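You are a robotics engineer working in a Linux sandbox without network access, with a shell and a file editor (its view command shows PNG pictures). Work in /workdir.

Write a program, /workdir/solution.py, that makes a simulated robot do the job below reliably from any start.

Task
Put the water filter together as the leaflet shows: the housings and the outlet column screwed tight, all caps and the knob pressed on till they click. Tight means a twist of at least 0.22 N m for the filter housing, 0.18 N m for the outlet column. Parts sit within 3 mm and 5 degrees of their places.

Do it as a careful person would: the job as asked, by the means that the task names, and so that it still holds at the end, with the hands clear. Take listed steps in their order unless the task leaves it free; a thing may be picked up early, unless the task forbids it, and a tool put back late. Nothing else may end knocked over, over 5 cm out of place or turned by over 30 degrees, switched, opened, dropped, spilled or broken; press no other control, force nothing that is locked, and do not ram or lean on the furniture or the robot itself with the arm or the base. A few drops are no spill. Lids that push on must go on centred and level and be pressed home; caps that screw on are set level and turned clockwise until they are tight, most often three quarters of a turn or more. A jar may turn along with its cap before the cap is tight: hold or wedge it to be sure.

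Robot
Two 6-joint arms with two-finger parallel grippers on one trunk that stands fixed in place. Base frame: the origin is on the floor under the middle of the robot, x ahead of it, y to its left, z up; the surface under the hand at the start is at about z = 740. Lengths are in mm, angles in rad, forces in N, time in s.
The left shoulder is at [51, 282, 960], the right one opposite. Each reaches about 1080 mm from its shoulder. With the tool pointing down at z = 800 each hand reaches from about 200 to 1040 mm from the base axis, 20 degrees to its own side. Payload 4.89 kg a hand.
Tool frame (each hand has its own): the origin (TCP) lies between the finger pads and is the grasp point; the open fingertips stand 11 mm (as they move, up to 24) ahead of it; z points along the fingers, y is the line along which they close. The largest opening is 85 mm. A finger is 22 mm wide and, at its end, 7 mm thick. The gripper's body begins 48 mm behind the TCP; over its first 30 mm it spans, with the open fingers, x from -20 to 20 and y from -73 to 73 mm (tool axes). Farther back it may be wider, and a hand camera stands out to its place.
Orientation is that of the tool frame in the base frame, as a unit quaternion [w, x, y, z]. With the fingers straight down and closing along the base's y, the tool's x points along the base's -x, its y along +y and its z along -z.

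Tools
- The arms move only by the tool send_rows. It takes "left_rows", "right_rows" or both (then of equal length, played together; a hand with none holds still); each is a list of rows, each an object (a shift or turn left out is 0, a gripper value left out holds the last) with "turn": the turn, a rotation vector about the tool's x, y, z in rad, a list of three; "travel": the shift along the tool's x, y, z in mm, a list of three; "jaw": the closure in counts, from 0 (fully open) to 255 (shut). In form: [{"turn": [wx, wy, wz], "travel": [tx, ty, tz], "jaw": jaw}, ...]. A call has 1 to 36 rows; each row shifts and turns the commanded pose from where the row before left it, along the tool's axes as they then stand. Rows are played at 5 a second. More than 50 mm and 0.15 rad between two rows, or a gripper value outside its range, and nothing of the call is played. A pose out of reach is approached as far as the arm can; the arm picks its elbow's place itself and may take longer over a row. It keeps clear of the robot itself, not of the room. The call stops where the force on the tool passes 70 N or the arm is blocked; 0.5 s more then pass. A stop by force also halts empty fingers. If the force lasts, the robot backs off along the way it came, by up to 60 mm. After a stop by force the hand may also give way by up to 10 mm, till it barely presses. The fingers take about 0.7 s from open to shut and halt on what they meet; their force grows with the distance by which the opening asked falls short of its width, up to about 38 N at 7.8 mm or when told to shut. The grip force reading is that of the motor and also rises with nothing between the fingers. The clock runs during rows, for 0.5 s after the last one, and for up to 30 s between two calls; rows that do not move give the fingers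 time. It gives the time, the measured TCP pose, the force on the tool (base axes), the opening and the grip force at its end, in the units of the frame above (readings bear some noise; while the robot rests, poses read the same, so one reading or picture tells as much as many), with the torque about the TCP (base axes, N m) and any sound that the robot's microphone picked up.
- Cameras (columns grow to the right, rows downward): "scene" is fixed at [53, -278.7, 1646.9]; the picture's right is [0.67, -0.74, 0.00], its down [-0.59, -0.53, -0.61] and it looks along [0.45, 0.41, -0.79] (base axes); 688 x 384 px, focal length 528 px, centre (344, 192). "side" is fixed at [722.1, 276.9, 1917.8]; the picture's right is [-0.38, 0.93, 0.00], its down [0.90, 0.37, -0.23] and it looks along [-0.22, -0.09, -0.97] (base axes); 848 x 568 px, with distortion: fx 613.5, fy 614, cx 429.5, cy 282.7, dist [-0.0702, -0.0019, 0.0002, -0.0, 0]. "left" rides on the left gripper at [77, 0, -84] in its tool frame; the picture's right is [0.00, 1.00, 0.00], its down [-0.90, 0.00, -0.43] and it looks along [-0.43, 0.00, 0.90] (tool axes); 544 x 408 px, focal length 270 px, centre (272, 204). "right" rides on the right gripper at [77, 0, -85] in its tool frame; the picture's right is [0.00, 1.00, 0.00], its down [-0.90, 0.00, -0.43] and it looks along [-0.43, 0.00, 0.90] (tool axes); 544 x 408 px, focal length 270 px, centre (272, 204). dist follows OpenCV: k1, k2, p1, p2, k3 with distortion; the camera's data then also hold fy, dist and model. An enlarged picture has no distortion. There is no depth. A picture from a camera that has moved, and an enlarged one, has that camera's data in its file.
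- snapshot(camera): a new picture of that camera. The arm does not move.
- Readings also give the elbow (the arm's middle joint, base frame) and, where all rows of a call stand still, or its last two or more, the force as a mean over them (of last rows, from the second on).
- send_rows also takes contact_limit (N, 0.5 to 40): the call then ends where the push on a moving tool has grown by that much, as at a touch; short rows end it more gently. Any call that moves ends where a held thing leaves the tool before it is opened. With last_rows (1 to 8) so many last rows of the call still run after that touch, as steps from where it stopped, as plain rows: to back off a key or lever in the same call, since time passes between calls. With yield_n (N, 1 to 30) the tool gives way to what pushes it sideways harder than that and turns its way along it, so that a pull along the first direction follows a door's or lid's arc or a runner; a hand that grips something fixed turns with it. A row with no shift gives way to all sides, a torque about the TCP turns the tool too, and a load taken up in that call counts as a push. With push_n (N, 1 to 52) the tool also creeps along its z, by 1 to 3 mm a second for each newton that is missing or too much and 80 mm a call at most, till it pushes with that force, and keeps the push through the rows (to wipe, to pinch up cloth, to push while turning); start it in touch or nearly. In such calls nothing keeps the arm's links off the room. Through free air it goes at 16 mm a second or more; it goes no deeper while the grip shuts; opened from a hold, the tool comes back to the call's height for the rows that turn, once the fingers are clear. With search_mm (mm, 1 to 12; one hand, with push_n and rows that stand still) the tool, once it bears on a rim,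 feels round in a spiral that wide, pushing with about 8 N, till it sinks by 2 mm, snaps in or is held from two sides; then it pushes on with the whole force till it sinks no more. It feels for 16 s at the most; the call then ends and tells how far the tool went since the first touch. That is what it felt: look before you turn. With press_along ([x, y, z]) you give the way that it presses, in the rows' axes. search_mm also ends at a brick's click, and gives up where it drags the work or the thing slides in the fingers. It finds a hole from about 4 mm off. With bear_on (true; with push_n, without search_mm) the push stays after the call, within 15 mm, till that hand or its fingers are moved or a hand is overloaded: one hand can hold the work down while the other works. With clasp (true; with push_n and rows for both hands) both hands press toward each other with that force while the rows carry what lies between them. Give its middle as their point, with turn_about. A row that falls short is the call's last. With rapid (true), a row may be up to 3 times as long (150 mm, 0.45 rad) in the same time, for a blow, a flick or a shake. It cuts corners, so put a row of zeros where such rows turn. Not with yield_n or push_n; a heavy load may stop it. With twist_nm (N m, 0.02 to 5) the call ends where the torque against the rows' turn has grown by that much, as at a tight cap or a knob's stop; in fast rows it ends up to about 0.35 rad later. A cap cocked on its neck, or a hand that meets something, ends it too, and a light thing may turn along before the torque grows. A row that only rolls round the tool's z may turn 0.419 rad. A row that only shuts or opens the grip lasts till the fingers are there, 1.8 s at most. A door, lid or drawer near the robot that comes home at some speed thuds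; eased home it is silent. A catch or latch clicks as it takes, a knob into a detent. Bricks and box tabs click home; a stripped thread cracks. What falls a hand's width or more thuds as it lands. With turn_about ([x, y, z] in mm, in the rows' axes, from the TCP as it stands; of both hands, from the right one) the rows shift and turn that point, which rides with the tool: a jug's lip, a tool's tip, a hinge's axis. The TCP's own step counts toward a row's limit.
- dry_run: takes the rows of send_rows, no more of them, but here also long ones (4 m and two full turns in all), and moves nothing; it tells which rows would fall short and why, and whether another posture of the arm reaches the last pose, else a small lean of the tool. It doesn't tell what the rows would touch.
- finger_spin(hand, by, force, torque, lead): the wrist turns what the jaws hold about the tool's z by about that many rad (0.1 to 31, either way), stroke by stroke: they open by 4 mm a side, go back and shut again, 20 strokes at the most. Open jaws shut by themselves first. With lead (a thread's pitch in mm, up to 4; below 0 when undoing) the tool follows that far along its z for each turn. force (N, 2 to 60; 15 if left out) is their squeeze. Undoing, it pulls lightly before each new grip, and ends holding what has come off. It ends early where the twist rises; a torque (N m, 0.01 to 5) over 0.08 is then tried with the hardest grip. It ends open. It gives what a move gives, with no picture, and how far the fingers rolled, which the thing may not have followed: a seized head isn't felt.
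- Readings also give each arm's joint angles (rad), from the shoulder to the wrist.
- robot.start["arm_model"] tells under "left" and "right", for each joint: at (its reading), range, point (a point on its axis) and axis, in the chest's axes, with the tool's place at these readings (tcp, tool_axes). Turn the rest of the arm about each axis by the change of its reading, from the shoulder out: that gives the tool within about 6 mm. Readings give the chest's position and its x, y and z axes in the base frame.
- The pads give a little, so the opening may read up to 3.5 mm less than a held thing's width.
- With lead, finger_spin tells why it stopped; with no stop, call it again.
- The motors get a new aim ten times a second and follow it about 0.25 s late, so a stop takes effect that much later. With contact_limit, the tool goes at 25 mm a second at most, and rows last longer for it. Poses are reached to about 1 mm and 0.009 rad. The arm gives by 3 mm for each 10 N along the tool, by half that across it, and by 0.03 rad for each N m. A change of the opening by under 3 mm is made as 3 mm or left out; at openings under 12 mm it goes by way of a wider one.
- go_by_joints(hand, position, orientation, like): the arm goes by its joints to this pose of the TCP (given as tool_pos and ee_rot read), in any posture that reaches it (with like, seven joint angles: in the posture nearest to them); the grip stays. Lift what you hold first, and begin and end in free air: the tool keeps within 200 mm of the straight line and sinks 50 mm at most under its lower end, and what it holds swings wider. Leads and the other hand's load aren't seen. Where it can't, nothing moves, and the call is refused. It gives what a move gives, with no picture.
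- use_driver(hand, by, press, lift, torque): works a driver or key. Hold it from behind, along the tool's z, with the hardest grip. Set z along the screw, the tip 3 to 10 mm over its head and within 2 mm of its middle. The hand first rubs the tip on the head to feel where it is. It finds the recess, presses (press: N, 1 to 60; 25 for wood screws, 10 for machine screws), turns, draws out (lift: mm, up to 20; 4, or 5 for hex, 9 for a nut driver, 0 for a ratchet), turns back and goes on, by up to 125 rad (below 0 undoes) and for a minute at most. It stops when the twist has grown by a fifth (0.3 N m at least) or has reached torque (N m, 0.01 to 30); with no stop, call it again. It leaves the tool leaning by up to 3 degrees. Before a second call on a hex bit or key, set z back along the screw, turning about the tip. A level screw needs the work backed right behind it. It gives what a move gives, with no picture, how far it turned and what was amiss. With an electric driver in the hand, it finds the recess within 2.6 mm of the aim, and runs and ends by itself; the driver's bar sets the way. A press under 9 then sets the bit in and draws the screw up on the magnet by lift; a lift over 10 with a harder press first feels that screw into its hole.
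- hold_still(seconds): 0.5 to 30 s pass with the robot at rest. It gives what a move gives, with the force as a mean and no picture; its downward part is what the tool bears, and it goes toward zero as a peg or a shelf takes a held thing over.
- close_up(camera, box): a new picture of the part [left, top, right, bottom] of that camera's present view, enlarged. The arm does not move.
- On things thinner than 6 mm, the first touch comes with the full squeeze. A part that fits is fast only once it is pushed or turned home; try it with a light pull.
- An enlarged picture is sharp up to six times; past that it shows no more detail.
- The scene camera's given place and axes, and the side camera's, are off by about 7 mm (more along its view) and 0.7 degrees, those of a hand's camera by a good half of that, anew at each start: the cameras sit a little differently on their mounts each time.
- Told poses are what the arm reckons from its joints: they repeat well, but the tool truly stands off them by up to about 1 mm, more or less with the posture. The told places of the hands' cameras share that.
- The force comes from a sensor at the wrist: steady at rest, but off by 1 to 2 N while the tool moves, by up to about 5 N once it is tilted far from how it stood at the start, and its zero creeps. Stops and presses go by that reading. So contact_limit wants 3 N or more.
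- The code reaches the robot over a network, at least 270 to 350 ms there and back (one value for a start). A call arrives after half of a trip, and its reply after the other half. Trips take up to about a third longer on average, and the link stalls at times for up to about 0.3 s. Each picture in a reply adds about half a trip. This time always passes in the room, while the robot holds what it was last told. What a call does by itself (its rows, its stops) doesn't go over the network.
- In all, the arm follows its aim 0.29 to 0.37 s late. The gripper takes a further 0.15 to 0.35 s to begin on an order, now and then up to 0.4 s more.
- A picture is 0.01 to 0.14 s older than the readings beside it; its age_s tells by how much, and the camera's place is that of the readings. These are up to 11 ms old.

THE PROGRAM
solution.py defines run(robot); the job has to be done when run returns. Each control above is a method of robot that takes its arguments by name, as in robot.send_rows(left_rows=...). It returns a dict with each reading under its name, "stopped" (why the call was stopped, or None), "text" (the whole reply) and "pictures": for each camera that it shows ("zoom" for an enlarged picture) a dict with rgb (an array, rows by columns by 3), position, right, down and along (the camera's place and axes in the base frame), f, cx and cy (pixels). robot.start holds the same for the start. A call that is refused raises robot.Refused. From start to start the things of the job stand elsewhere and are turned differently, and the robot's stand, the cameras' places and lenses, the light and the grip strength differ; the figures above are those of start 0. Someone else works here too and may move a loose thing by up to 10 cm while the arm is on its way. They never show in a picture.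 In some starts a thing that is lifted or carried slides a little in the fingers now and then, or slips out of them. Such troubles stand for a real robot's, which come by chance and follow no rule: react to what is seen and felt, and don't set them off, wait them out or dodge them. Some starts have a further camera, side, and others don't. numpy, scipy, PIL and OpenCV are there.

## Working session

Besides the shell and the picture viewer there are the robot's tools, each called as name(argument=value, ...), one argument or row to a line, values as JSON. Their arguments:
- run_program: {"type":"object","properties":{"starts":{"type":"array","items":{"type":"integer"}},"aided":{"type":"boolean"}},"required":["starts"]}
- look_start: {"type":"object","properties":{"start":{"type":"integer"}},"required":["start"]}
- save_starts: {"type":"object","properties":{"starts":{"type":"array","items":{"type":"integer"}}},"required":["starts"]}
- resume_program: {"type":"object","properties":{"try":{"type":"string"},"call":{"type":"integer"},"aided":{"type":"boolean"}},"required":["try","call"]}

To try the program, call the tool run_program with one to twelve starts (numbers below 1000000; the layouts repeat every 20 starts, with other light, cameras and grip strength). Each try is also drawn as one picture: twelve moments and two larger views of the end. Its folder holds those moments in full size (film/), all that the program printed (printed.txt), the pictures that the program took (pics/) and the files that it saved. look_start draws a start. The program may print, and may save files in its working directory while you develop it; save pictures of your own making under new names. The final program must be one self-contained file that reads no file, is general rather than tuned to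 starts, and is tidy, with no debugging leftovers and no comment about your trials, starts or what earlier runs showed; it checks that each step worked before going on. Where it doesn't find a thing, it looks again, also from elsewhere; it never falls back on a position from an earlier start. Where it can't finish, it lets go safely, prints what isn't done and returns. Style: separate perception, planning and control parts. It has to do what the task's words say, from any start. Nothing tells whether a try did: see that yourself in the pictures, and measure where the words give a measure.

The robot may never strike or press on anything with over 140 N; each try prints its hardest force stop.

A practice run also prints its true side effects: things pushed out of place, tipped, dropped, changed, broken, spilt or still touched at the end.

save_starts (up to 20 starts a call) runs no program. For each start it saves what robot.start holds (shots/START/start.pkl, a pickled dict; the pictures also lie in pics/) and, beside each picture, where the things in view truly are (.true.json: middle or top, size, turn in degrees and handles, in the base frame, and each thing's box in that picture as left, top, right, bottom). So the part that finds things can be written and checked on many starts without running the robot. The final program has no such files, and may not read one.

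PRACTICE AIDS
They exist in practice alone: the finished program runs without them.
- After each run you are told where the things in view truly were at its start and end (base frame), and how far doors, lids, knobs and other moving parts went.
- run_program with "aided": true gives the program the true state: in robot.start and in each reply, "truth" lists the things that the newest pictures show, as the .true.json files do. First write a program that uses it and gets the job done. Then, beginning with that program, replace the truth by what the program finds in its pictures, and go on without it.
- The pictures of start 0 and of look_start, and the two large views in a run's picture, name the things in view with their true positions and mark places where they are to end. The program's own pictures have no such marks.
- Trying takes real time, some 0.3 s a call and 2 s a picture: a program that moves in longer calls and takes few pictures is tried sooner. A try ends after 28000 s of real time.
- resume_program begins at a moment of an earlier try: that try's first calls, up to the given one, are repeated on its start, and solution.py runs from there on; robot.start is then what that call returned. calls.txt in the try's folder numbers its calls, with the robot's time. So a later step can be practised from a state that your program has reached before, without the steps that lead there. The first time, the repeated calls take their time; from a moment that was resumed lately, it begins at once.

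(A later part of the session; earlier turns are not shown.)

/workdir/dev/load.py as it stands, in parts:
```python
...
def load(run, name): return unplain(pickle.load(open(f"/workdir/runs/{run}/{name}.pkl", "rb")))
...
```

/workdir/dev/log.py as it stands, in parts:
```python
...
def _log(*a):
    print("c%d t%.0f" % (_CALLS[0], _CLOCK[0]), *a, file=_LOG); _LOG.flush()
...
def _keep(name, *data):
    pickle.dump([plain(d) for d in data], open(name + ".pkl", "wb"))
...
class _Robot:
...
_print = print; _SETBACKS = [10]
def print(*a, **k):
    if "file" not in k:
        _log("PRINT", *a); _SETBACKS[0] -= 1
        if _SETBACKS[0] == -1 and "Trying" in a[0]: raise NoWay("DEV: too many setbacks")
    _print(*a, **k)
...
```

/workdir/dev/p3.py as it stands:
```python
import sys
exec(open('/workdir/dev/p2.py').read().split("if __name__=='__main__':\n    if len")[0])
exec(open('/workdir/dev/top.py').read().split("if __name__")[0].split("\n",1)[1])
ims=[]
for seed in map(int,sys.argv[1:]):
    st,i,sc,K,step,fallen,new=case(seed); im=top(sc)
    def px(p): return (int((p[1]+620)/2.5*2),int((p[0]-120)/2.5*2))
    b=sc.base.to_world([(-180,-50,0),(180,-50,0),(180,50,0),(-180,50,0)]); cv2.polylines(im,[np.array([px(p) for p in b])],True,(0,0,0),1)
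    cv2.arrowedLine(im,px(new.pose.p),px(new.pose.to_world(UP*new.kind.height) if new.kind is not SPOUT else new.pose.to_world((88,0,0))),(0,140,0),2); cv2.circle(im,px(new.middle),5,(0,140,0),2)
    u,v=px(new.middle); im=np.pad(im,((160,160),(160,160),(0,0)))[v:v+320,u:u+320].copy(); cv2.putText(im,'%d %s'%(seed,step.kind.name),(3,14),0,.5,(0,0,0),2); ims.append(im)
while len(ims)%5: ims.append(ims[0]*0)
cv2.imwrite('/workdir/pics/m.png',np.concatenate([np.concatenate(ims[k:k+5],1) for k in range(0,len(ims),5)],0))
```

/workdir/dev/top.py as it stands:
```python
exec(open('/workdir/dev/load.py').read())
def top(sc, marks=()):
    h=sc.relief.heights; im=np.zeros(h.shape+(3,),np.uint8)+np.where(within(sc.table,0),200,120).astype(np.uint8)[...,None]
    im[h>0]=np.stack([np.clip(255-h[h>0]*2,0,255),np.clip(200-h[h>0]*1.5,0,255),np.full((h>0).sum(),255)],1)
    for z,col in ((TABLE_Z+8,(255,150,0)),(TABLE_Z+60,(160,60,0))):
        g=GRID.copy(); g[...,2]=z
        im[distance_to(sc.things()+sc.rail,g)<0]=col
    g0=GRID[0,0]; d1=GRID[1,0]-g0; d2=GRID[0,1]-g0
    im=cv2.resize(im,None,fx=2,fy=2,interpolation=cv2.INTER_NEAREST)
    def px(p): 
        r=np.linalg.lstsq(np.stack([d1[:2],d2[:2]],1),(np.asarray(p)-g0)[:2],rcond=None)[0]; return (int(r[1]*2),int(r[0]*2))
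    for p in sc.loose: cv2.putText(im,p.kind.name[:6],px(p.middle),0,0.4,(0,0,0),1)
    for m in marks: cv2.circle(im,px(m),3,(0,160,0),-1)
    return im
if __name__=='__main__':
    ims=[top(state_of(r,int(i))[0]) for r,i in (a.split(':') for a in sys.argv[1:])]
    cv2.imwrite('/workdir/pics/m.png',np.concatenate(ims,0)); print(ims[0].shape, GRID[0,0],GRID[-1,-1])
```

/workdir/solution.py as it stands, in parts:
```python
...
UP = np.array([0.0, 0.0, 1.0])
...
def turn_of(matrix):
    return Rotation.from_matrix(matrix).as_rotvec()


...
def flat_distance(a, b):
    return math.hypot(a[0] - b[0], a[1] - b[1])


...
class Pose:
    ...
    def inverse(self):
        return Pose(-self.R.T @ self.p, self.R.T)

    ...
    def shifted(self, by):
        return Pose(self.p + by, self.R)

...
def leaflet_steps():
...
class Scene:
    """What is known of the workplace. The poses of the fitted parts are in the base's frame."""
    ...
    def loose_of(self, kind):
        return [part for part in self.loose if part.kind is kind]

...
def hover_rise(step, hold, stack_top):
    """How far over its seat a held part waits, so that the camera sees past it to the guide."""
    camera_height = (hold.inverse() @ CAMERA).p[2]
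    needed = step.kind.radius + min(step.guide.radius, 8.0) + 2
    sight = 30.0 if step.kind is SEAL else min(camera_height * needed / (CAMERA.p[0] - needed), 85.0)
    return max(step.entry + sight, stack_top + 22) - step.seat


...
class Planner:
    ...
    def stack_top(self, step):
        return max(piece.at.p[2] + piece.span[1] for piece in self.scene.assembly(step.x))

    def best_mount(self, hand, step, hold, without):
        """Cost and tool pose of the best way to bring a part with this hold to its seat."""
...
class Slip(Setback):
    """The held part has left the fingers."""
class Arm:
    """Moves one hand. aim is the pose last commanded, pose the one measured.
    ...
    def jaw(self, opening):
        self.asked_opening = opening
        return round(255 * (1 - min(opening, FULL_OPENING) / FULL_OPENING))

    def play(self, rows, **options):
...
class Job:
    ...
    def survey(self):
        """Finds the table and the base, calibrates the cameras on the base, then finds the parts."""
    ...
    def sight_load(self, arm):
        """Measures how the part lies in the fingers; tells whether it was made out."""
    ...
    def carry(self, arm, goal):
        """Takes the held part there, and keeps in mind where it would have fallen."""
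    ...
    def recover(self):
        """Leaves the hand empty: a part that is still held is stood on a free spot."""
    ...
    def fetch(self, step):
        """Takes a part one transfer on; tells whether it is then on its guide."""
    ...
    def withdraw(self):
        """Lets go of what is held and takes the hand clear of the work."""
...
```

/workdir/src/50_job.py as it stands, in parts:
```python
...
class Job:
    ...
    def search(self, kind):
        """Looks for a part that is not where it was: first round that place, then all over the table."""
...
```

```bash
cd /workdir && cat > dev/drop.py <<'EOF'


# ---------------- drop test (development only; run aided) ----------------
_SETBACKS[0] = 10 ** 6
_SEEN, _TRUTH, _HIDDEN, _RNG, _DROP = set(), [[]], [], [None], [False]
_getattr = _Robot.__getattr__
def _getattr2(s, name):
    f = _getattr(s, name)
    def call(**kw):
        rep = f(**kw)
        if name in ("snapshot", "close_up") and rep.get("truth"):
            T = rep["truth"]; T = T["things"] if isinstance(T, dict) else T; _TRUTH[0] = T
            held = any(a.load for a in _JOB[0].arms.values())
            for t in T:
                key = (t["name"], tuple(t.get("centre") or ()), t.get("tilt"))
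                if key not in _SEEN and not held:
                    _SEEN.add(key)
                    if _JOB[0].scene is not None and _JOB[0].scene.loose: _log("   TRUE", *key, "yaw", t.get("yaw"), t.get("foot_top_z"))
        return rep
    return call
_Robot.__getattr__ = _getattr2
_socket = shows_socket
def shows_socket(view, part):
    near = min(_TRUTH[0], key=lambda t: flat_distance(t.get("centre") or (0, 0), part.middle), default=None)
    true = bool(near and near.get("tilt", 0) > 135); said = _socket(view, part)
    _keep("socket%d_%d" % (_CALLS[0], true), view, part); _log("   socket said", said, "true", true)
    return true
_loose_of = Scene.loose_of
Scene.loose_of = lambda s, kind: [p for p in _loose_of(s, kind) if p not in _HIDDEN]
_follow = Arm.follow
def _follow2(s, legs, opening=None, **o):
    if _DROP[0] and s.load and sum(map(len, legs)) > 4 and not o:
        _DROP[0] = False; poses = [p for leg in legs for p in leg]; n = int(_RNG[0].integers(1, min(len(poses), 12) + 1))
        rows = []
        for pose in poses[:n + 4]:
            change, s.aim = s.aim.inverse() @ pose, pose
            rows.append({"travel": change.p.tolist(), "turn": turn_of(change.R).tolist()})
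        kind, s.load = s.load[0], None
        rows[max(min(n, len(rows)) - 2, 0)]["jaw"] = s.jaw(kind.width + 8); s.play(rows); s.aim = s.pose; s.stopped = "left the tool"
        _log("   DROPPED", kind.name, "at", s.pose.p)
        raise Slip("the %s was dropped on purpose" % kind.name)
    return _follow(s, legs, opening, **o)
Arm.follow = _follow2
_mount = Job.mount
def _mount2(s, arm, step):
    if _DROP[0]:
        _, place = s.planner.best_mount(arm.hand, step, arm.load[1], None)
        s.carry(arm, place.shifted(UP * hover_rise(step, arm.load[1], s.planner.stack_top(step))))
    s.sight_load(arm); s.recover()
Job.mount = _mount2
def _run(robot):
    job, steps = Job(robot), leaflet_steps()
    _RNG[0] = rng = np.random.default_rng(int(abs(sum(robot.start["left_tool_pos"]) * 1000)))
    job.survey(); lost = set(); result = []
    for i in rng.permutation([0, 0, 1, 4, 5, 8, 10, 11, 13, 16, 17, 17, 18, 18, 19]):
        step = steps[i]; kind = step.kind
        if kind in lost or time.time() - _T0 > 3900: continue
        _HIDDEN[:] = []; _HIDDEN[:] = job.scene.loose_of(kind)[:-1] if kind.count == 1 else list(rng.permutation(job.scene.loose_of(kind)))[1:]
        _log("==== TEST", kind.name, "real %.0f" % (time.time() - _T0)); _DROP[0] = True; job.planner.shunned = []; outcome = "TOO MANY"
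        for k in range(10):
            try:
                if job.fetch(step): outcome = "ok%d" % k; break
            except Setback as e:
                _log("SETBACK", e)
                try: job.recover()
                except NoWay as e: outcome = str(e); break
            except NoWay as e: outcome = str(e); break
        _DROP[0] = False; _log("==== RESULT", kind.name, outcome); result.append(kind.name[:6] + ":" + outcome[:3])
        if not outcome.startswith("ok"): lost.add(kind)
    _print(" ".join(result)); job.withdraw()
EOF
cat build.sh; ./build.sh dev/log.py dev/drop.py; tail -5 solution.py; python3 -c "import solution"; rm -f log.txt all.txt
```

```text
#!/bin/bash
# build.sh [dev files...] -> solution.py
cd /workdir; cat src/*.py "$@" > solution.py; python3 -m py_compile solution.py && wc -l solution.py
2405 solution.py
                except NoWay as e: outcome = str(e); break
            except NoWay as e: outcome = str(e); break
        _DROP[0] = False; _log("==== RESULT", kind.name, outcome); result.append(kind.name[:6] + ":" + outcome[:3])
        if not outcome.startswith("ok"): lost.add(kind)
    _print(" ".join(result)); job.withdraw()
```

run_program(
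  starts=[0,1,2,4,6,9,11,12,16,18],
  aided=true,
)

```text
start 0: the program ran to its end; ended at 1419 s after 594 calls; force stops 0; side effects: lo mould red tipped; lo mould green tipped; lo mould red was pushed out of place; lo mould green was pushed out of place; picture: runs/026_start0/film.png
truly, at the start (base frame, mm): filter base middle [601.0, 201.0, 764.0], turned -93.0 degrees; housing seal middle [423.0, 315.0, 758.0], turned -91.0 degrees; riser pipe middle [580.0, -19.0, 798.0], turned -97.0 degrees; sediment cartridge middle [500.0, 402.0, 776.0], turned -151.0 degrees; housing seal middle [422.0, 227.0, 758.0], turned -91.0 degrees; riser pipe middle [625.0, -25.0, 798.0], turned -97.0 degrees; carbon cartridge middle [377.0, 402.0, 776.0], turned -26.0 degrees; housing seal middle [421.0, 139.0, 758.0], turned -91.0 degrees; riser pipe middle [669.0, -30.0, 798.0], turned -97.0 degrees; resin cartridge middle [655.0, 647.0, 776.0], turned 54.0 degrees; outlet washer middle [421.0, 72.0, 758.0], turned -91.0 degrees; filter spout middle [836.0, -128.0, 760.0], turned 60.0 degrees; retainer cap middle [695.0, 91.0, 748.0], turned -136.0 degrees; filter housing middle [408.0, 516.0, 769.0], turned -53.0 degrees; retainer cap middle [484.0, -5.0, 748.0], turned 131.0 degrees; filter housing middle [563.0, 621.0, 769.0], turned -74.0 degrees
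truly, at the end (base frame, mm): 
spout:no  seal:the outlet:ok1 retain:no  outlet:ok2 housin:ok3 riser :no  carbon:ok6 inlet :no  outlet:ok3 knob:ok7
calls 594 clock 1418.8 real 2285

start 1: the program ran to its end; ended at 1650 s after 730 calls; force stops 0; side effects: none; picture: runs/026_start1/film.png
truly, at the start (base frame, mm): filter base middle [582.0, 200.0, 764.0], turned -86.0 degrees; housing seal middle [440.0, 261.0, 758.0], turned -103.0 degrees; riser pipe middle [526.0, -22.0, 798.0], turned -100.0 degrees; sediment cartridge middle [324.0, 415.0, 776.0], turned -108.0 degrees; housing seal middle [420.0, 175.0, 758.0], turned -103.0 degrees; riser pipe middle [571.0, -29.0, 798.0], turned -100.0 degrees; carbon cartridge middle [662.0, 631.0, 776.0], turned 62.0 degrees; housing seal middle [400.0, 90.0, 758.0], turned -103.0 degrees; riser pipe middle [615.0, -36.0, 798.0], turned -100.0 degrees; resin cartridge middle [470.0, 656.0, 776.0], turned -80.0 degrees; outlet washer middle [384.0, 24.0, 758.0], turned -103.0 degrees; filter spout middle [526.0, -95.0, 760.0], turned -86.0 degrees; retainer cap middle [648.0, -226.0, 748.0], turned 49.0 degrees; filter housing middle [539.0, 482.0, 769.0], turned 102.0 degrees; retainer cap middle [764.0, -119.0, 748.0], turned 106.0 degrees; filter housing middle [422.0, 430.0, 769.0], turned 13.0 degrees
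truly, at the end (base frame, mm): filter base middle [582.0, 200.0, 764.0], turned -86.0 degrees; housing seal middle [439.0, 260.0, 758.0], turned -103.0 degrees; riser pipe middle [680.0, -24.0, 790.0], turned 117.0 degrees; sediment cartridge middle [324.0, 415.0, 776.0], turned -108.0 degrees; housing seal middle [443.0, 184.0, 755.0], turned -98.0 degrees; riser pipe middle [571.0, -29.0, 798.0], turned -100.0 degrees; carbon cartridge middle [664.0, 239.0, 759.0], turned 4.0 degrees; housing seal middle [399.0, 89.0, 758.0], turned -103.0 degrees; riser pipe middle [750.0, -25.0, 790.0], turned -144.0 degrees; resin cartridge middle [470.0, 656.0, 776.0], turned -80.0 degrees; outlet washer middle [383.0, 24.0, 758.0], turned -112.0 degrees; filter spout middle [543.0, -75.0, 752.0], turned 180.0 degrees; retainer cap middle [648.0, -226.0, 748.0], turned 49.0 degrees; filter housing middle [539.0, 482.0, 769.0], turned 102.0 degrees; retainer cap middle [764.0, -119.0, 748.0], turned 106.0 degrees; filter housing middle [422.0, 430.0, 769.0], turned 13.0 degrees
outlet:no  inlet :ok1 outlet:ok1 inlet :ok2 outlet:ok1 housin:ok4 riser :ok1 spout:no  knob:ok2 seal:TOO riser :ok2 retain:TOO carbon:no 
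calls 730 clock 1649.3 real 2624

start 2: the program ran to its end; ended at 1324 s after 596 calls; force stops 0; side effects: none; picture: runs/026_start2/film.png
truly, at the start (base frame, mm): filter base middle [613.0, 153.0, 764.0], turned 81.0 degrees; housing seal middle [471.0, 264.0, 758.0], turned -91.0 degrees; riser pipe middle [542.0, -101.0, 798.0], turned -79.0 degrees; sediment cartridge middle [390.0, 210.0, 776.0], turned 65.0 degrees; housing seal middle [470.0, 176.0, 758.0], turned -91.0 degrees; riser pipe middle [586.0, -92.0, 798.0], turned -79.0 degrees; carbon cartridge middle [381.0, 299.0, 776.0], turned -51.0 degrees; housing seal middle [468.0, 88.0, 758.0], turned -91.0 degrees; riser pipe middle [630.0, -84.0, 798.0], turned -79.0 degrees; resin cartridge middle [708.0, 441.0, 776.0], turned 7.0 degrees; outlet washer middle [467.0, 21.0, 758.0], turned -91.0 degrees; filter spout middle [646.0, -202.0, 760.0], turned -99.0 degrees; retainer cap middle [461.0, -49.0, 748.0], turned -71.0 degrees; filter housing middle [452.0, 423.0, 769.0], turned -54.0 degrees; retainer cap middle [394.0, -167.0, 748.0], turned 125.0 degrees; filter housing middle [408.0, 561.0, 769.0], turned -9.0 degrees
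truly, at the end (base frame, mm): filter base middle [613.0, 153.0, 764.0], turned 81.0 degrees; housing seal middle [471.0, 268.0, 758.0], turned -88.0 degrees; riser pipe middle [546.0, -111.0, 798.0], turned -77.0 degrees; sediment cartridge middle [390.0, 210.0, 776.0], turned 65.0 degrees; housing seal middle [601.0, 59.0, 787.0], turned -88.0 degrees; riser pipe middle [586.0, -96.0, 798.0], turned -76.0 degrees; carbon cartridge middle [505.0, 501.0, 776.0], turned -75.0 degrees; housing seal middle [469.0, 88.0, 758.0], turned -91.0 degrees; riser pipe middle [506.0, -85.0, 746.0], turned -1.0 degrees; resin cartridge middle [708.0, 441.0, 776.0], turned 7.0 degrees; outlet washer middle [820.0, 465.0, 742.0], turned -89.0 degrees; filter spout middle [683.0, -201.0, 760.0], turned 90.0 degrees; retainer cap middle [462.0, -50.0, 748.0], turned -70.0 degrees; filter housing middle [452.0, 423.0, 769.0], turned -54.0 degrees; retainer cap middle [540.0, -200.0, 748.0], turned 135.0 degrees; filter housing middle [408.0, 561.0, 769.0], turned -9.0 degrees
inlet :ok1 riser :no  retain:ok1 spout:ok1 spout:ok1 carbon:ok3 outlet:ok5 inlet :no  outlet:ok1 knob:ok2 outlet:ok1 housin:ok3 seal:no  retain:ok1
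calls 596 clock 1323.5 real 2032

start 4: the program ran to its end; ended at 1519 s after 663 calls; force stops 0; side effects: none; picture: runs/026_start4/film.png
truly, at the start (base frame, mm): filter base middle [493.0, 197.0, 764.0], turned -89.0 degrees; housing seal middle [300.0, 339.0, 758.0], turned -89.0 degrees; riser pipe middle [437.0, -30.0, 798.0], turned -90.0 degrees; sediment cartridge middle [219.0, 355.0, 776.0], turned 19.0 degrees; housing seal middle [302.0, 251.0, 758.0], turned -89.0 degrees; riser pipe middle [482.0, -30.0, 798.0], turned -90.0 degrees; carbon cartridge middle [281.0, 561.0, 776.0], turned -177.0 degrees; housing seal middle [304.0, 163.0, 758.0], turned -89.0 degrees; riser pipe middle [527.0, -30.0, 798.0], turned -90.0 degrees; resin cartridge middle [210.0, 281.0, 776.0], turned -179.0 degrees; outlet washer middle [306.0, 97.0, 758.0], turned -89.0 degrees; filter spout middle [377.0, -88.0, 760.0], turned -94.0 degrees; retainer cap middle [470.0, -179.0, 748.0], turned 14.0 degrees; filter housing middle [455.0, 644.0, 769.0], turned -104.0 degrees; retainer cap middle [388.0, -175.0, 748.0], turned -105.0 degrees; filter housing middle [330.0, 488.0, 769.0], turned 175.0 degrees
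truly, at the end (base frame, mm): 
carbon:ok6 spout:TOO knob:ok1 riser :TOO outlet:ok1 retain:TOO inlet :ok1 seal:ok1 inlet :no  housin:ok4 outlet:ok1 outlet:ok1
calls 663 clock 1519.0 real 2414

start 6: the program ran to its end; ended at 1590 s after 701 calls; force stops 1, the hardest at 101 N; side effects: wf column on the floor; picture: runs/026_start6/film.png
truly, at the start (base frame, mm): filter base middle [516.0, 246.0, 764.0], turned -90.0 degrees; housing seal middle [412.0, 369.0, 758.0], turned -89.0 degrees; riser pipe middle [463.0, -40.0, 798.0], turned -60.0 degrees; sediment cartridge middle [485.0, 624.0, 776.0], turned 175.0 degrees; housing seal middle [413.0, 281.0, 758.0], turned -89.0 degrees; riser pipe middle [502.0, -18.0, 798.0], turned -60.0 degrees; carbon cartridge middle [381.0, 483.0, 776.0], turned 165.0 degrees; housing seal middle [414.0, 193.0, 758.0], turned -89.0 degrees; riser pipe middle [542.0, 5.0, 798.0], turned -60.0 degrees; resin cartridge middle [455.0, 485.0, 776.0], turned -94.0 degrees; outlet washer middle [415.0, 126.0, 758.0], turned -89.0 degrees; filter spout middle [362.0, -148.0, 760.0], turned 172.0 degrees; retainer cap middle [341.0, 73.0, 748.0], turned 28.0 degrees; filter housing middle [377.0, 622.0, 769.0], turned -69.0 degrees; retainer cap middle [453.0, -148.0, 748.0], turned -80.0 degrees; filter housing middle [322.0, 382.0, 769.0], turned 85.0 degrees
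truly, at the end (base frame, mm): 
retain:ok1 seal:ok1 outlet:ok1 riser :ok5 carbon:ok7 inlet :ok1 knob:TOO retain:no  spout:ok1 housin:ok3 riser :no  outlet:ok1 outlet:no  inlet :no  spout:no 
calls 701 clock 1589.7 real 2830

start 9: the program ran to its end; ended at 1645 s after 706 calls; force stops 4, the hardest at 80 N; side effects: none; picture: runs/026_start9/film.png
truly, at the start (base frame, mm): filter base middle [598.0, 265.0, 764.0], turned -89.0 degrees; housing seal middle [489.0, 432.0, 758.0], turned -91.0 degrees; riser pipe middle [589.0, 35.0, 798.0], turned -89.0 degrees; sediment cartridge middle [483.0, 571.0, 776.0], turned 169.0 degrees; housing seal middle [488.0, 344.0, 758.0], turned -91.0 degrees; riser pipe middle [634.0, 36.0, 798.0], turned -89.0 degrees; carbon cartridge middle [570.0, 500.0, 776.0], turned -136.0 degrees; housing seal middle [487.0, 256.0, 758.0], turned -91.0 degrees; riser pipe middle [679.0, 36.0, 798.0], turned -89.0 degrees; resin cartridge middle [644.0, 536.0, 776.0], turned 135.0 degrees; outlet washer middle [486.0, 190.0, 758.0], turned -91.0 degrees; filter spout middle [703.0, -127.0, 760.0], turned 106.0 degrees; retainer cap middle [496.0, -156.0, 748.0], turned 144.0 degrees; filter housing middle [383.0, 712.0, 769.0], turned -3.0 degrees; retainer cap middle [372.0, 320.0, 748.0], turned -87.0 degrees; filter housing middle [380.0, 470.0, 769.0], turned 120.0 degrees
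truly, at the end (base frame, mm): filter base middle [598.0, 265.0, 764.0], turned -89.0 degrees; housing seal middle [488.0, 431.0, 758.0], turned -91.0 degrees; riser pipe middle [589.0, 35.0, 798.0], turned -89.0 degrees; sediment cartridge middle [483.0, 571.0, 776.0], turned 169.0 degrees; housing seal middle [522.0, 366.0, 763.0], turned -79.0 degrees; riser pipe middle [639.0, 38.0, 798.0], turned -90.0 degrees; carbon cartridge middle [508.0, 260.0, 774.0], turned 123.0 degrees; housing seal middle [485.0, 254.0, 763.0], turned -90.0 degrees; riser pipe middle [575.0, 500.0, 790.0], turned 41.0 degrees; resin cartridge middle [644.0, 536.0, 776.0], turned 135.0 degrees; outlet washer middle [592.0, 118.0, 785.0], turned -80.0 degrees; filter spout middle [532.0, 56.0, 759.0], turned -161.0 degrees; retainer cap middle [496.0, -156.0, 748.0], turned 144.0 degrees; filter housing middle [383.0, 712.0, 769.0], turned -3.0 degrees; retainer cap middle [590.0, 363.0, 797.0], turned -79.0 degrees; filter housing middle [576.0, 570.0, 797.0], turned -146.0 degrees
spout:ok3 carbon:no  knob:ok4 inlet :ok1 seal:TOO outlet:no  riser :ok6 retain:TOO riser :no  housin:ok2 spout:no  outlet:ok5 inlet :ok1 outlet:ok1
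calls 706 clock 1644.7 real 2596

start 11: the program ran to its end; ended at 1518 s after 610 calls; force stops 0; side effects: none; picture: runs/026_start11/film.png
truly, at the start (base frame, mm): filter base middle [449.0, 197.0, 764.0], turned 91.0 degrees; housing seal middle [338.0, 272.0, 758.0], turned -97.0 degrees; riser pipe middle [462.0, -123.0, 798.0], turned -86.0 degrees; sediment cartridge middle [446.0, 451.0, 776.0], turned -148.0 degrees; housing seal middle [327.0, 185.0, 758.0], turned -97.0 degrees; riser pipe middle [507.0, -121.0, 798.0], turned -86.0 degrees; carbon cartridge middle [224.0, 190.0, 776.0], turned 7.0 degrees; housing seal middle [316.0, 98.0, 758.0], turned -97.0 degrees; riser pipe middle [552.0, -118.0, 798.0], turned -86.0 degrees; resin cartridge middle [542.0, 334.0, 776.0], turned 7.0 degrees; outlet washer middle [307.0, 31.0, 758.0], turned -97.0 degrees; filter spout middle [304.0, -126.0, 760.0], turned 31.0 degrees; retainer cap middle [333.0, -274.0, 748.0], turned -80.0 degrees; filter housing middle [284.0, 407.0, 769.0], turned -13.0 degrees; retainer cap middle [510.0, -235.0, 748.0], turned 159.0 degrees; filter housing middle [282.0, 549.0, 769.0], turned -138.0 degrees
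truly, at the end (base frame, mm): filter base middle [448.0, 203.0, 764.0], turned 91.0 degrees; housing seal middle [337.0, 264.0, 755.0], turned -121.0 degrees; riser pipe middle [423.0, 156.0, 787.0], turned 167.0 degrees; sediment cartridge middle [446.0, 451.0, 776.0], turned -148.0 degrees; housing seal middle [327.0, 163.0, 758.0], turned -98.0 degrees; riser pipe middle [400.0, -59.0, 790.0], turned -97.0 degrees; carbon cartridge middle [398.0, -131.0, 776.0], turned -3.0 degrees; housing seal middle [377.0, 93.0, 763.0], turned -93.0 degrees; riser pipe middle [552.0, -118.0, 798.0], turned -86.0 degrees; resin cartridge middle [542.0, 334.0, 776.0], turned 7.0 degrees; outlet washer middle [382.0, 180.0, 742.0], turned -56.0 degrees; filter spout middle [398.0, 231.0, 781.0], turned 106.0 degrees; retainer cap middle [333.0, -274.0, 748.0], turned -80.0 degrees; filter housing middle [284.0, 407.0, 769.0], turned -13.0 degrees; retainer cap middle [510.0, -235.0, 748.0], turned 159.0 degrees; filter housing middle [282.0, 549.0, 769.0], turned -138.0 degrees
retain:TOO outlet:ok1 riser :ok1 riser :TOO carbon:ok1 spout:ok1 outlet:no  inlet :ok1 housin:ok3 spout:no  outlet:ok2 inlet :no  knob:ok3 seal:TOO
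calls 610 clock 1517.9 real 2835

start 12: the program ran to its end; ended at 1256 s after 571 calls; force stops 0; side effects: none; picture: runs/026_start12/film.png
truly, at the start (base frame, mm): filter base middle [595.0, 281.0, 764.0], turned -96.0 degrees; housing seal middle [403.0, 338.0, 758.0], turned -90.0 degrees; riser pipe middle [467.0, -96.0, 798.0], turned -53.0 degrees; sediment cartridge middle [327.0, 389.0, 776.0], turned -77.0 degrees; housing seal middle [403.0, 250.0, 758.0], turned -90.0 degrees; riser pipe middle [503.0, -69.0, 798.0], turned -53.0 degrees; carbon cartridge middle [327.0, 580.0, 776.0], turned -83.0 degrees; housing seal middle [403.0, 162.0, 758.0], turned -90.0 degrees; riser pipe middle [539.0, -42.0, 798.0], turned -53.0 degrees; resin cartridge middle [322.0, 469.0, 776.0], turned -147.0 degrees; outlet washer middle [403.0, 95.0, 758.0], turned -90.0 degrees; filter spout middle [390.0, -197.0, 760.0], turned -79.0 degrees; retainer cap middle [350.0, -17.0, 748.0], turned -145.0 degrees; filter housing middle [442.0, 664.0, 769.0], turned -153.0 degrees; retainer cap middle [659.0, -157.0, 748.0], turned -178.0 degrees; filter housing middle [574.0, 558.0, 769.0], turned -96.0 degrees
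truly, at the end (base frame, mm): filter base middle [595.0, 281.0, 764.0], turned -96.0 degrees; housing seal middle [591.0, 387.0, 786.0], turned -98.0 degrees; riser pipe middle [399.0, -130.0, 790.0], turned -46.0 degrees; sediment cartridge middle [327.0, 389.0, 776.0], turned -77.0 degrees; housing seal middle [404.0, 250.0, 758.0], turned -90.0 degrees; riser pipe middle [504.0, 290.0, 790.0], turned -74.0 degrees; carbon cartridge middle [504.0, 360.0, 776.0], turned -116.0 degrees; housing seal middle [404.0, 162.0, 758.0], turned -90.0 degrees; riser pipe middle [539.0, -42.0, 798.0], turned -53.0 degrees; resin cartridge middle [322.0, 469.0, 776.0], turned -147.0 degrees; outlet washer middle [579.0, 136.0, 774.0], turned -72.0 degrees; filter spout middle [373.0, -150.0, 752.0], turned 49.0 degrees; retainer cap middle [363.0, -25.0, 748.0], turned -157.0 degrees; filter housing middle [504.0, 465.0, 797.0], turned 51.0 degrees; retainer cap middle [643.0, -166.0, 748.0], turned 178.0 degrees; filter housing middle [574.0, 558.0, 769.0], turned -96.0 degrees
knob:ok2 outlet:the carbon:ok1 retain:ok1 outlet:TOO inlet :no  seal:the retain:ok1 spout:no  housin:ok2 riser :ok3 riser :ok1
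calls 571 clock 1256.3 real 2014

start 16: the program ran to its end; ended at 1348 s after 592 calls; force stops 0; side effects: none; picture: runs/026_start16/film.png
truly, at the start (base frame, mm): filter base middle [622.0, 203.0, 764.0], turned -101.0 degrees; housing seal middle [456.0, 312.0, 758.0], turned -89.0 degrees; riser pipe middle [599.0, -32.0, 798.0], turned -97.0 degrees; sediment cartridge middle [632.0, 668.0, 776.0], turned -176.0 degrees; housing seal middle [458.0, 224.0, 758.0], turned -89.0 degrees; riser pipe middle [643.0, -37.0, 798.0], turned -97.0 degrees; carbon cartridge middle [492.0, 633.0, 776.0], turned 117.0 degrees; housing seal middle [460.0, 136.0, 758.0], turned -89.0 degrees; riser pipe middle [688.0, -43.0, 798.0], turned -97.0 degrees; resin cartridge middle [361.0, 281.0, 776.0], turned 166.0 degrees; outlet washer middle [462.0, 69.0, 758.0], turned -89.0 degrees; filter spout middle [528.0, -144.0, 760.0], turned 17.0 degrees; retainer cap middle [474.0, -22.0, 748.0], turned -115.0 degrees; filter housing middle [493.0, 534.0, 769.0], turned 153.0 degrees; retainer cap middle [381.0, -86.0, 748.0], turned 30.0 degrees; filter housing middle [356.0, 510.0, 768.0], turned -24.0 degrees
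truly, at the end (base frame, mm): filter base middle [622.0, 203.0, 764.0], turned -101.0 degrees; housing seal middle [611.0, 307.0, 784.0], turned -75.0 degrees; riser pipe middle [599.0, -32.0, 798.0], turned -97.0 degrees; sediment cartridge middle [632.0, 668.0, 776.0], turned -176.0 degrees; housing seal middle [468.0, 430.0, 742.0], turned -155.0 degrees; riser pipe middle [722.0, 272.0, 746.0], turned -7.0 degrees; carbon cartridge middle [537.0, 326.0, 776.0], turned 110.0 degrees; housing seal middle [426.0, 135.0, 755.0], turned -67.0 degrees; riser pipe middle [688.0, -43.0, 798.0], turned -97.0 degrees; resin cartridge middle [361.0, 281.0, 776.0], turned 166.0 degrees; outlet washer middle [530.0, 62.0, 742.0], turned -137.0 degrees; filter spout middle [467.0, 50.0, 760.0], turned -85.0 degrees; retainer cap middle [491.0, -59.0, 748.0], turned -128.0 degrees; filter housing middle [493.0, 534.0, 769.0], turned 153.0 degrees; retainer cap middle [433.0, -163.0, 748.0], turned 26.0 degrees; filter housing middle [356.0, 510.0, 768.0], turned -24.0 degrees
retain:ok1 housin:ok4 inlet :no  outlet:ok1 retain:the outlet:TOO carbon:ok4 spout:no  knob:no  riser :no  outlet:ok1 seal:TOO
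calls 592 clock 1347.6 real 2347

start 18: the program ran to its end; ended at 1669 s after 731 calls; force stops 0; side effects: none; picture: runs/026_start18/film.png
truly, at the start (base frame, mm): filter base middle [597.0, 94.0, 764.0], turned -88.0 degrees; housing seal middle [442.0, 168.0, 758.0], turned -86.0 degrees; riser pipe middle [558.0, -135.0, 798.0], turned -90.0 degrees; sediment cartridge middle [528.0, 325.0, 776.0], turned -96.0 degrees; housing seal middle [447.0, 80.0, 758.0], turned -86.0 degrees; riser pipe middle [603.0, -135.0, 798.0], turned -90.0 degrees; carbon cartridge middle [600.0, 337.0, 776.0], turned -91.0 degrees; housing seal middle [452.0, -7.0, 758.0], turned -86.0 degrees; riser pipe middle [648.0, -135.0, 798.0], turned -90.0 degrees; resin cartridge middle [651.0, 596.0, 776.0], turned 133.0 degrees; outlet washer middle [457.0, -74.0, 758.0], turned -86.0 degrees; filter spout middle [597.0, -194.0, 760.0], turned -91.0 degrees; retainer cap middle [690.0, 109.0, 748.0], turned 1.0 degrees; filter housing middle [379.0, 444.0, 769.0], turned 152.0 degrees; retainer cap middle [370.0, 77.0, 748.0], turned -87.0 degrees; filter housing middle [490.0, 462.0, 769.0], turned 91.0 degrees
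truly, at the end (base frame, mm): filter base middle [597.0, 94.0, 764.0], turned -88.0 degrees; housing seal middle [752.0, -145.0, 742.0], turned -45.0 degrees; riser pipe middle [558.0, -135.0, 798.0], turned -90.0 degrees; sediment cartridge middle [856.0, 428.0, 776.0], turned -86.0 degrees; housing seal middle [420.0, 71.0, 758.0], turned -78.0 degrees; riser pipe middle [603.0, -135.0, 798.0], turned -90.0 degrees; carbon cartridge middle [610.0, 394.0, 776.0], turned 45.0 degrees; housing seal middle [438.0, -15.0, 758.0], turned -78.0 degrees; riser pipe middle [592.0, 226.0, 778.0], turned -65.0 degrees; resin cartridge middle [651.0, 596.0, 776.0], turned 133.0 degrees; outlet washer middle [452.0, -79.0, 758.0], turned -85.0 degrees; filter spout middle [548.0, -255.0, 752.0], turned -12.0 degrees; retainer cap middle [699.0, 320.0, 748.0], turned 65.0 degrees; filter housing middle [371.0, 429.0, 768.0], turned -120.0 degrees; retainer cap middle [368.0, 76.0, 748.0], turned -86.0 degrees; filter housing middle [541.0, 463.0, 797.0], turned 172.0 degrees
spout:no  retain:TOO knob:ok1 riser :TOO outlet:ok1 carbon:ok4 outlet:no  inlet :ok2 outlet:ok1 seal:ok7 housin:ok4 inlet :ok3
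calls 731 clock 1668.8 real 2668
```

```bash
cd /workdir && grep -h "left the tool" runs/02[2345]*/all.txt | sed -E 's/.*send_rows (left|right) ([0-9]+).*at (\[[^]]*\]).*open ([0-9.]+).*stopped in row ([0-9]+).*/\1 rows \2 at \3 open \4 row \5/' ; grep -c "slipped out" runs/02[45]*/log.txt | tr '\n' ' '; cat > dev/d1.py <<'EOF'
import glob,re,sys,collections
NAMES={'inlet cap':'inlet','seal':'seal','riser pipe':'riser','carbon cartridge':'carbon','retainer cap':'retainer','housing':'filter housing','outlet washer':'washer','outlet column':'column','spout':'spout','knob':'knob'}
rows=[]
for f in sorted(glob.glob('/workdir/runs/%s_*/log.txt'%sys.argv[1])):
    for blk in open(f).read().split('==== TEST ')[1:]:
        kind=blk.split(' real')[0]; res=re.search(r'==== RESULT '+kind+' (.*)',blk).group(1)
        d=re.search(r'c(\d+) t\d+ +DROPPED (.*?) at \[(.*?)\]',blk)
        after=blk[d.end():] if d else ''
        t=[m for m in re.findall(r'TRUE (.*?) \((.*?)\) (\d+) yaw',after) if NAMES.get(d.group(2),d.group(2)) in m[0]] if d else []
        rows.append((kind,f.split('/')[3][9:],d and d.group(1),d and int(float(d.group(3).split()[2])),res[:28],t[0][1:] if t else None))
for r in sorted(rows,key=lambda r:r[0]):
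    if len(sys.argv)>2 or not r[4].startswith('ok'): print(*r)
c=collections.Counter((r[0],r[4].startswith('ok')) for r in rows); print({k:(c[k,True],c[k,False]) for k in NAMES})
EOF
python3 dev/d1.py 026
```

```text
left rows 16 at [429.2, 52.4, 880.9] open 0.0 row 8
right rows 1 at [610.7, 140.8, 802.7] open 51.7 row 1
left rows 1 at [574.2, 299.6, 798.0] open 51.1 row 1
left rows 1 at [580.6, 213.7, 798.2] open 49.3 row 1
left rows 8 at [585.6, 127.9, 797.3] open 51.5 row 1
left rows 33 at [526.4, 514.4, 921.4] open 33.5 row 5
left rows 2 at [541.1, 348.2, 822.1] open 50.0 row 2
left rows 1 at [528.6, 262.4, 798.5] open 50.7 row 1
left rows 1 at [515.8, 177.7, 799.3] open 48.1 row 1
left rows 1 at [587.8, 256.8, 799.0] open 51.1 row 1
left rows 1 at [599.5, 172.5, 798.7] open 47.5 row 1
left rows 1 at [598.3, 172.2, 798.1] open 51.6 row 1
left rows 1 at [598.4, 172.3, 798.3] open 51.6 row 1
left rows 1 at [599.2, 171.8, 798.4] open 51.6 row 1
left rows 2 at [525.2, 156.7, 822.2] open 50.8 row 2
left rows 1 at [518.9, 70.0, 797.7] open 51.6 row 1
left rows 1 at [519.0, 70.6, 797.7] open 51.6 row 1
left rows 1 at [518.9, 70.6, 797.7] open 51.6 row 1
left rows 1 at [511.6, -14.5, 797.7] open 51.6 row 1
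left rows 1 at [515.2, 258.3, 798.1] open 51.6 row 1
left rows 1 at [515.4, 258.5, 798.0] open 51.6 row 1
left rows 1 at [515.3, 258.7, 797.8] open 51.6 row 1
left rows 1 at [515.0, 258.8, 798.3] open 51.6 row 1
left rows 1 at [436.3, 336.1, 799.2] open 51.1 row 1
left rows 3 at [308.9, 310.6, 818.9] open 0.0 row 3
left rows 1 at [555.3, 239.8, 797.5] open 51.5 row 1
left rows 1 at [555.2, 239.3, 798.1] open 51.2 row 1
left rows 1 at [555.2, 239.6, 798.1] open 51.2 row 1
left rows 1 at [555.3, 239.4, 798.1] open 51.2 row 1
left rows 1 at [555.5, 239.2, 798.3] open 51.2 row 1
left rows 1 at [595.1, 365.0, 798.2] open 51.3 row 1
left rows 1 at [598.0, 279.0, 798.3] open 50.3 row 1
left rows 2 at [599.8, 193.1, 822.4] open 48.3 row 2
left rows 2 at [600.3, 193.5, 822.5] open 48.3 row 2
left rows 3 at [275.9, 6.9, 816.3] open 0.0 row 3
left rows 3 at [264.4, 465.6, 856.5] open 0.0 row 3
left rows 22 at [510.9, 434.0, 910.4] open 0.0 row 7
left rows 3 at [509.3, 530.9, 819.8] open 42.0 row 3
left rows 1 at [463.6, 66.8, 780.0] open 26.0 row 1
left rows 3 at [569.9, 508.0, 821.9] open 39.1 row 3
left rows 1 at [434.6, -164.6, 764.5] open 26.4 row 1
left rows 3 at [468.4, 468.6, 808.1] open 47.6 row 3
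runs/024_start1/log.txt:0 runs/024_start10/log.txt:0 runs/024_start3/log.txt:0 runs/024_start4/log.txt:0 runs/024_start5/log.txt:0 runs/024_start6/log.txt:0 runs/024_start7/log.txt:0 runs/024_start8/log.txt:0 runs/024_start9/log.txt:0 runs/025_start11/log.txt:0 runs/025_start12/log.txt:0 runs/025_start13/log.txt:4 runs/025_start14/log.txt:0 runs/025_start15/log.txt:0 runs/025_start16/log.txt:0 runs/025_start17/log.txt:1 runs/025_start18/log.txt:0 runs/025_start19/log.txt:1 runs/025_start7/log.txt:0 carbon cartridge 1 695 1026 no grasp reaches the carbon  ('651.0, 227.0, 760.0', '90')
carbon cartridge 9 99 1026 no grasp reaches the carbon  ('596.0, 278.0, 825.0', '0')
inlet cap 0 393 833 no grasp reaches the inlet c None
inlet cap 11 456 916 no grasp reaches the inlet c None
inlet cap 12 321 866 no grasp reaches the inlet c None
inlet cap 16 141 838 no grasp reaches the inlet c None
inlet cap 2 355 865 no grasp reaches the inlet c None
inlet cap 4 507 842 no grasp reaches the inlet c None
inlet cap 6 None None no grasp reaches the inlet c None
knob 16 450 1000 no grasp reaches the knob None
knob 6 377 1000 TOO MANY None
outlet column 12 188 978 TOO MANY None
outlet column 6 595 977 no grasp reaches the outlet  None
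outlet washer 1 57 850 no grasp reaches the outlet  ('383.0, 24.0, 758.0', '0')
outlet washer 11 260 850 no grasp reaches the outlet  ('381.0, 198.0, 742.0', '0')
outlet washer 12 97 852 the outlet washer is not to  ('579.0, 135.0, 787.0', '28')
outlet washer 16 284 846 TOO MANY ('530.0, 62.0, 742.0', '180')
outlet washer 18 457 855 no grasp reaches the outlet  ('458.0, -73.0, 758.0', '0')
outlet washer 9 326 852 no grasp reaches the outlet  ('592.0, 118.0, 785.0', '59')
retainer cap 0 140 949 no grasp reaches the retaine ('597.0, 220.0, 797.0', '0')
retainer cap 1 561 931 TOO MANY None
retainer cap 11 56 912 TOO MANY None
retainer cap 16 251 949 the retainer cap is not to b None
retainer cap 18 80 948 TOO MANY ('655.0, 122.0, 754.0', '90')
retainer cap 4 336 939 TOO MANY ('435.0, 43.0, 754.0', '88')
retainer cap 6 451 950 no grasp reaches the retaine None
retainer cap 9 453 947 TOO MANY ('590.0, 363.0, 797.0', '0')
riser pipe 0 267 936 no grasp reaches the riser p ('601.0, 216.0, 855.0', '0')
riser pipe 11 147 935 TOO MANY ('425.0, 149.0, 788.0', '102')
riser pipe 16 494 932 no grasp reaches the riser p ('722.0, 272.0, 746.0', '90')
riser pipe 18 249 933 TOO MANY ('593.0, 231.0, 778.0', '90')
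riser pipe 2 85 935 no free spot for the riser p ('675.0, 35.0, 765.0', '114')
riser pipe 4 237 937 TOO MANY ('413.0, 78.0, 746.0', '90')
riser pipe 6 553 935 no grasp reaches the riser p None
riser pipe 9 509 920 no grasp reaches the riser p ('639.0, 38.0, 798.0', '8')
seal 0 79 846 the seal is not to be seen ('547.0, 255.0, 766.0', '61')
seal 1 424 843 TOO MANY ('434.0, 189.0, 758.0', '17')
seal 11 550 844 TOO MANY ('377.0, 93.0, 763.0', '27')
seal 12 361 846 the seal is not to be seen ('591.0, 387.0, 786.0', '25')
seal 16 549 844 TOO MANY ('611.0, 307.0, 784.0', '25')
seal 2 541 844 no grasp reaches the seal ('471.0, 268.0, 758.0', '0')
seal 9 268 845 TOO MANY ('525.0, 359.0, 764.0', '28')
spout 0 57 958 no grasp reaches the spout ('722.0, -31.0, 752.0', '90')
spout 1 281 1000 no grasp reaches the spout ('543.0, -75.0, 752.0', '90')
spout 11 402 1003 no grasp reaches the spout ('399.0, 228.0, 781.0', '14')
spout 12 436 863 no grasp reaches the spout ('374.0, -151.0, 752.0', '90')
spout 16 436 1002 no grasp reaches the spout ('467.0, 51.0, 760.0', '67')
spout 18 56 812 no grasp reaches the spout ('547.0, -255.0, 752.0', '90')
spout 4 137 973 TOO MANY ('410.0, -86.0, 753.0', '167')
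spout 6 667 1002 no grasp reaches the spout None
spout 9 564 936 no grasp reaches the spout ('532.0, 56.0, 759.0', '66')
{'inlet cap': (10, 7), 'seal': (3, 7), 'riser pipe': (7, 8), 'carbon cartridge': (8, 2), 'retainer cap': (6, 8), 'housing': (10, 0), 'outlet washer': (4, 6), 'outlet column': (17, 2), 'spout': (5, 9), 'knob': (8, 2)}
```

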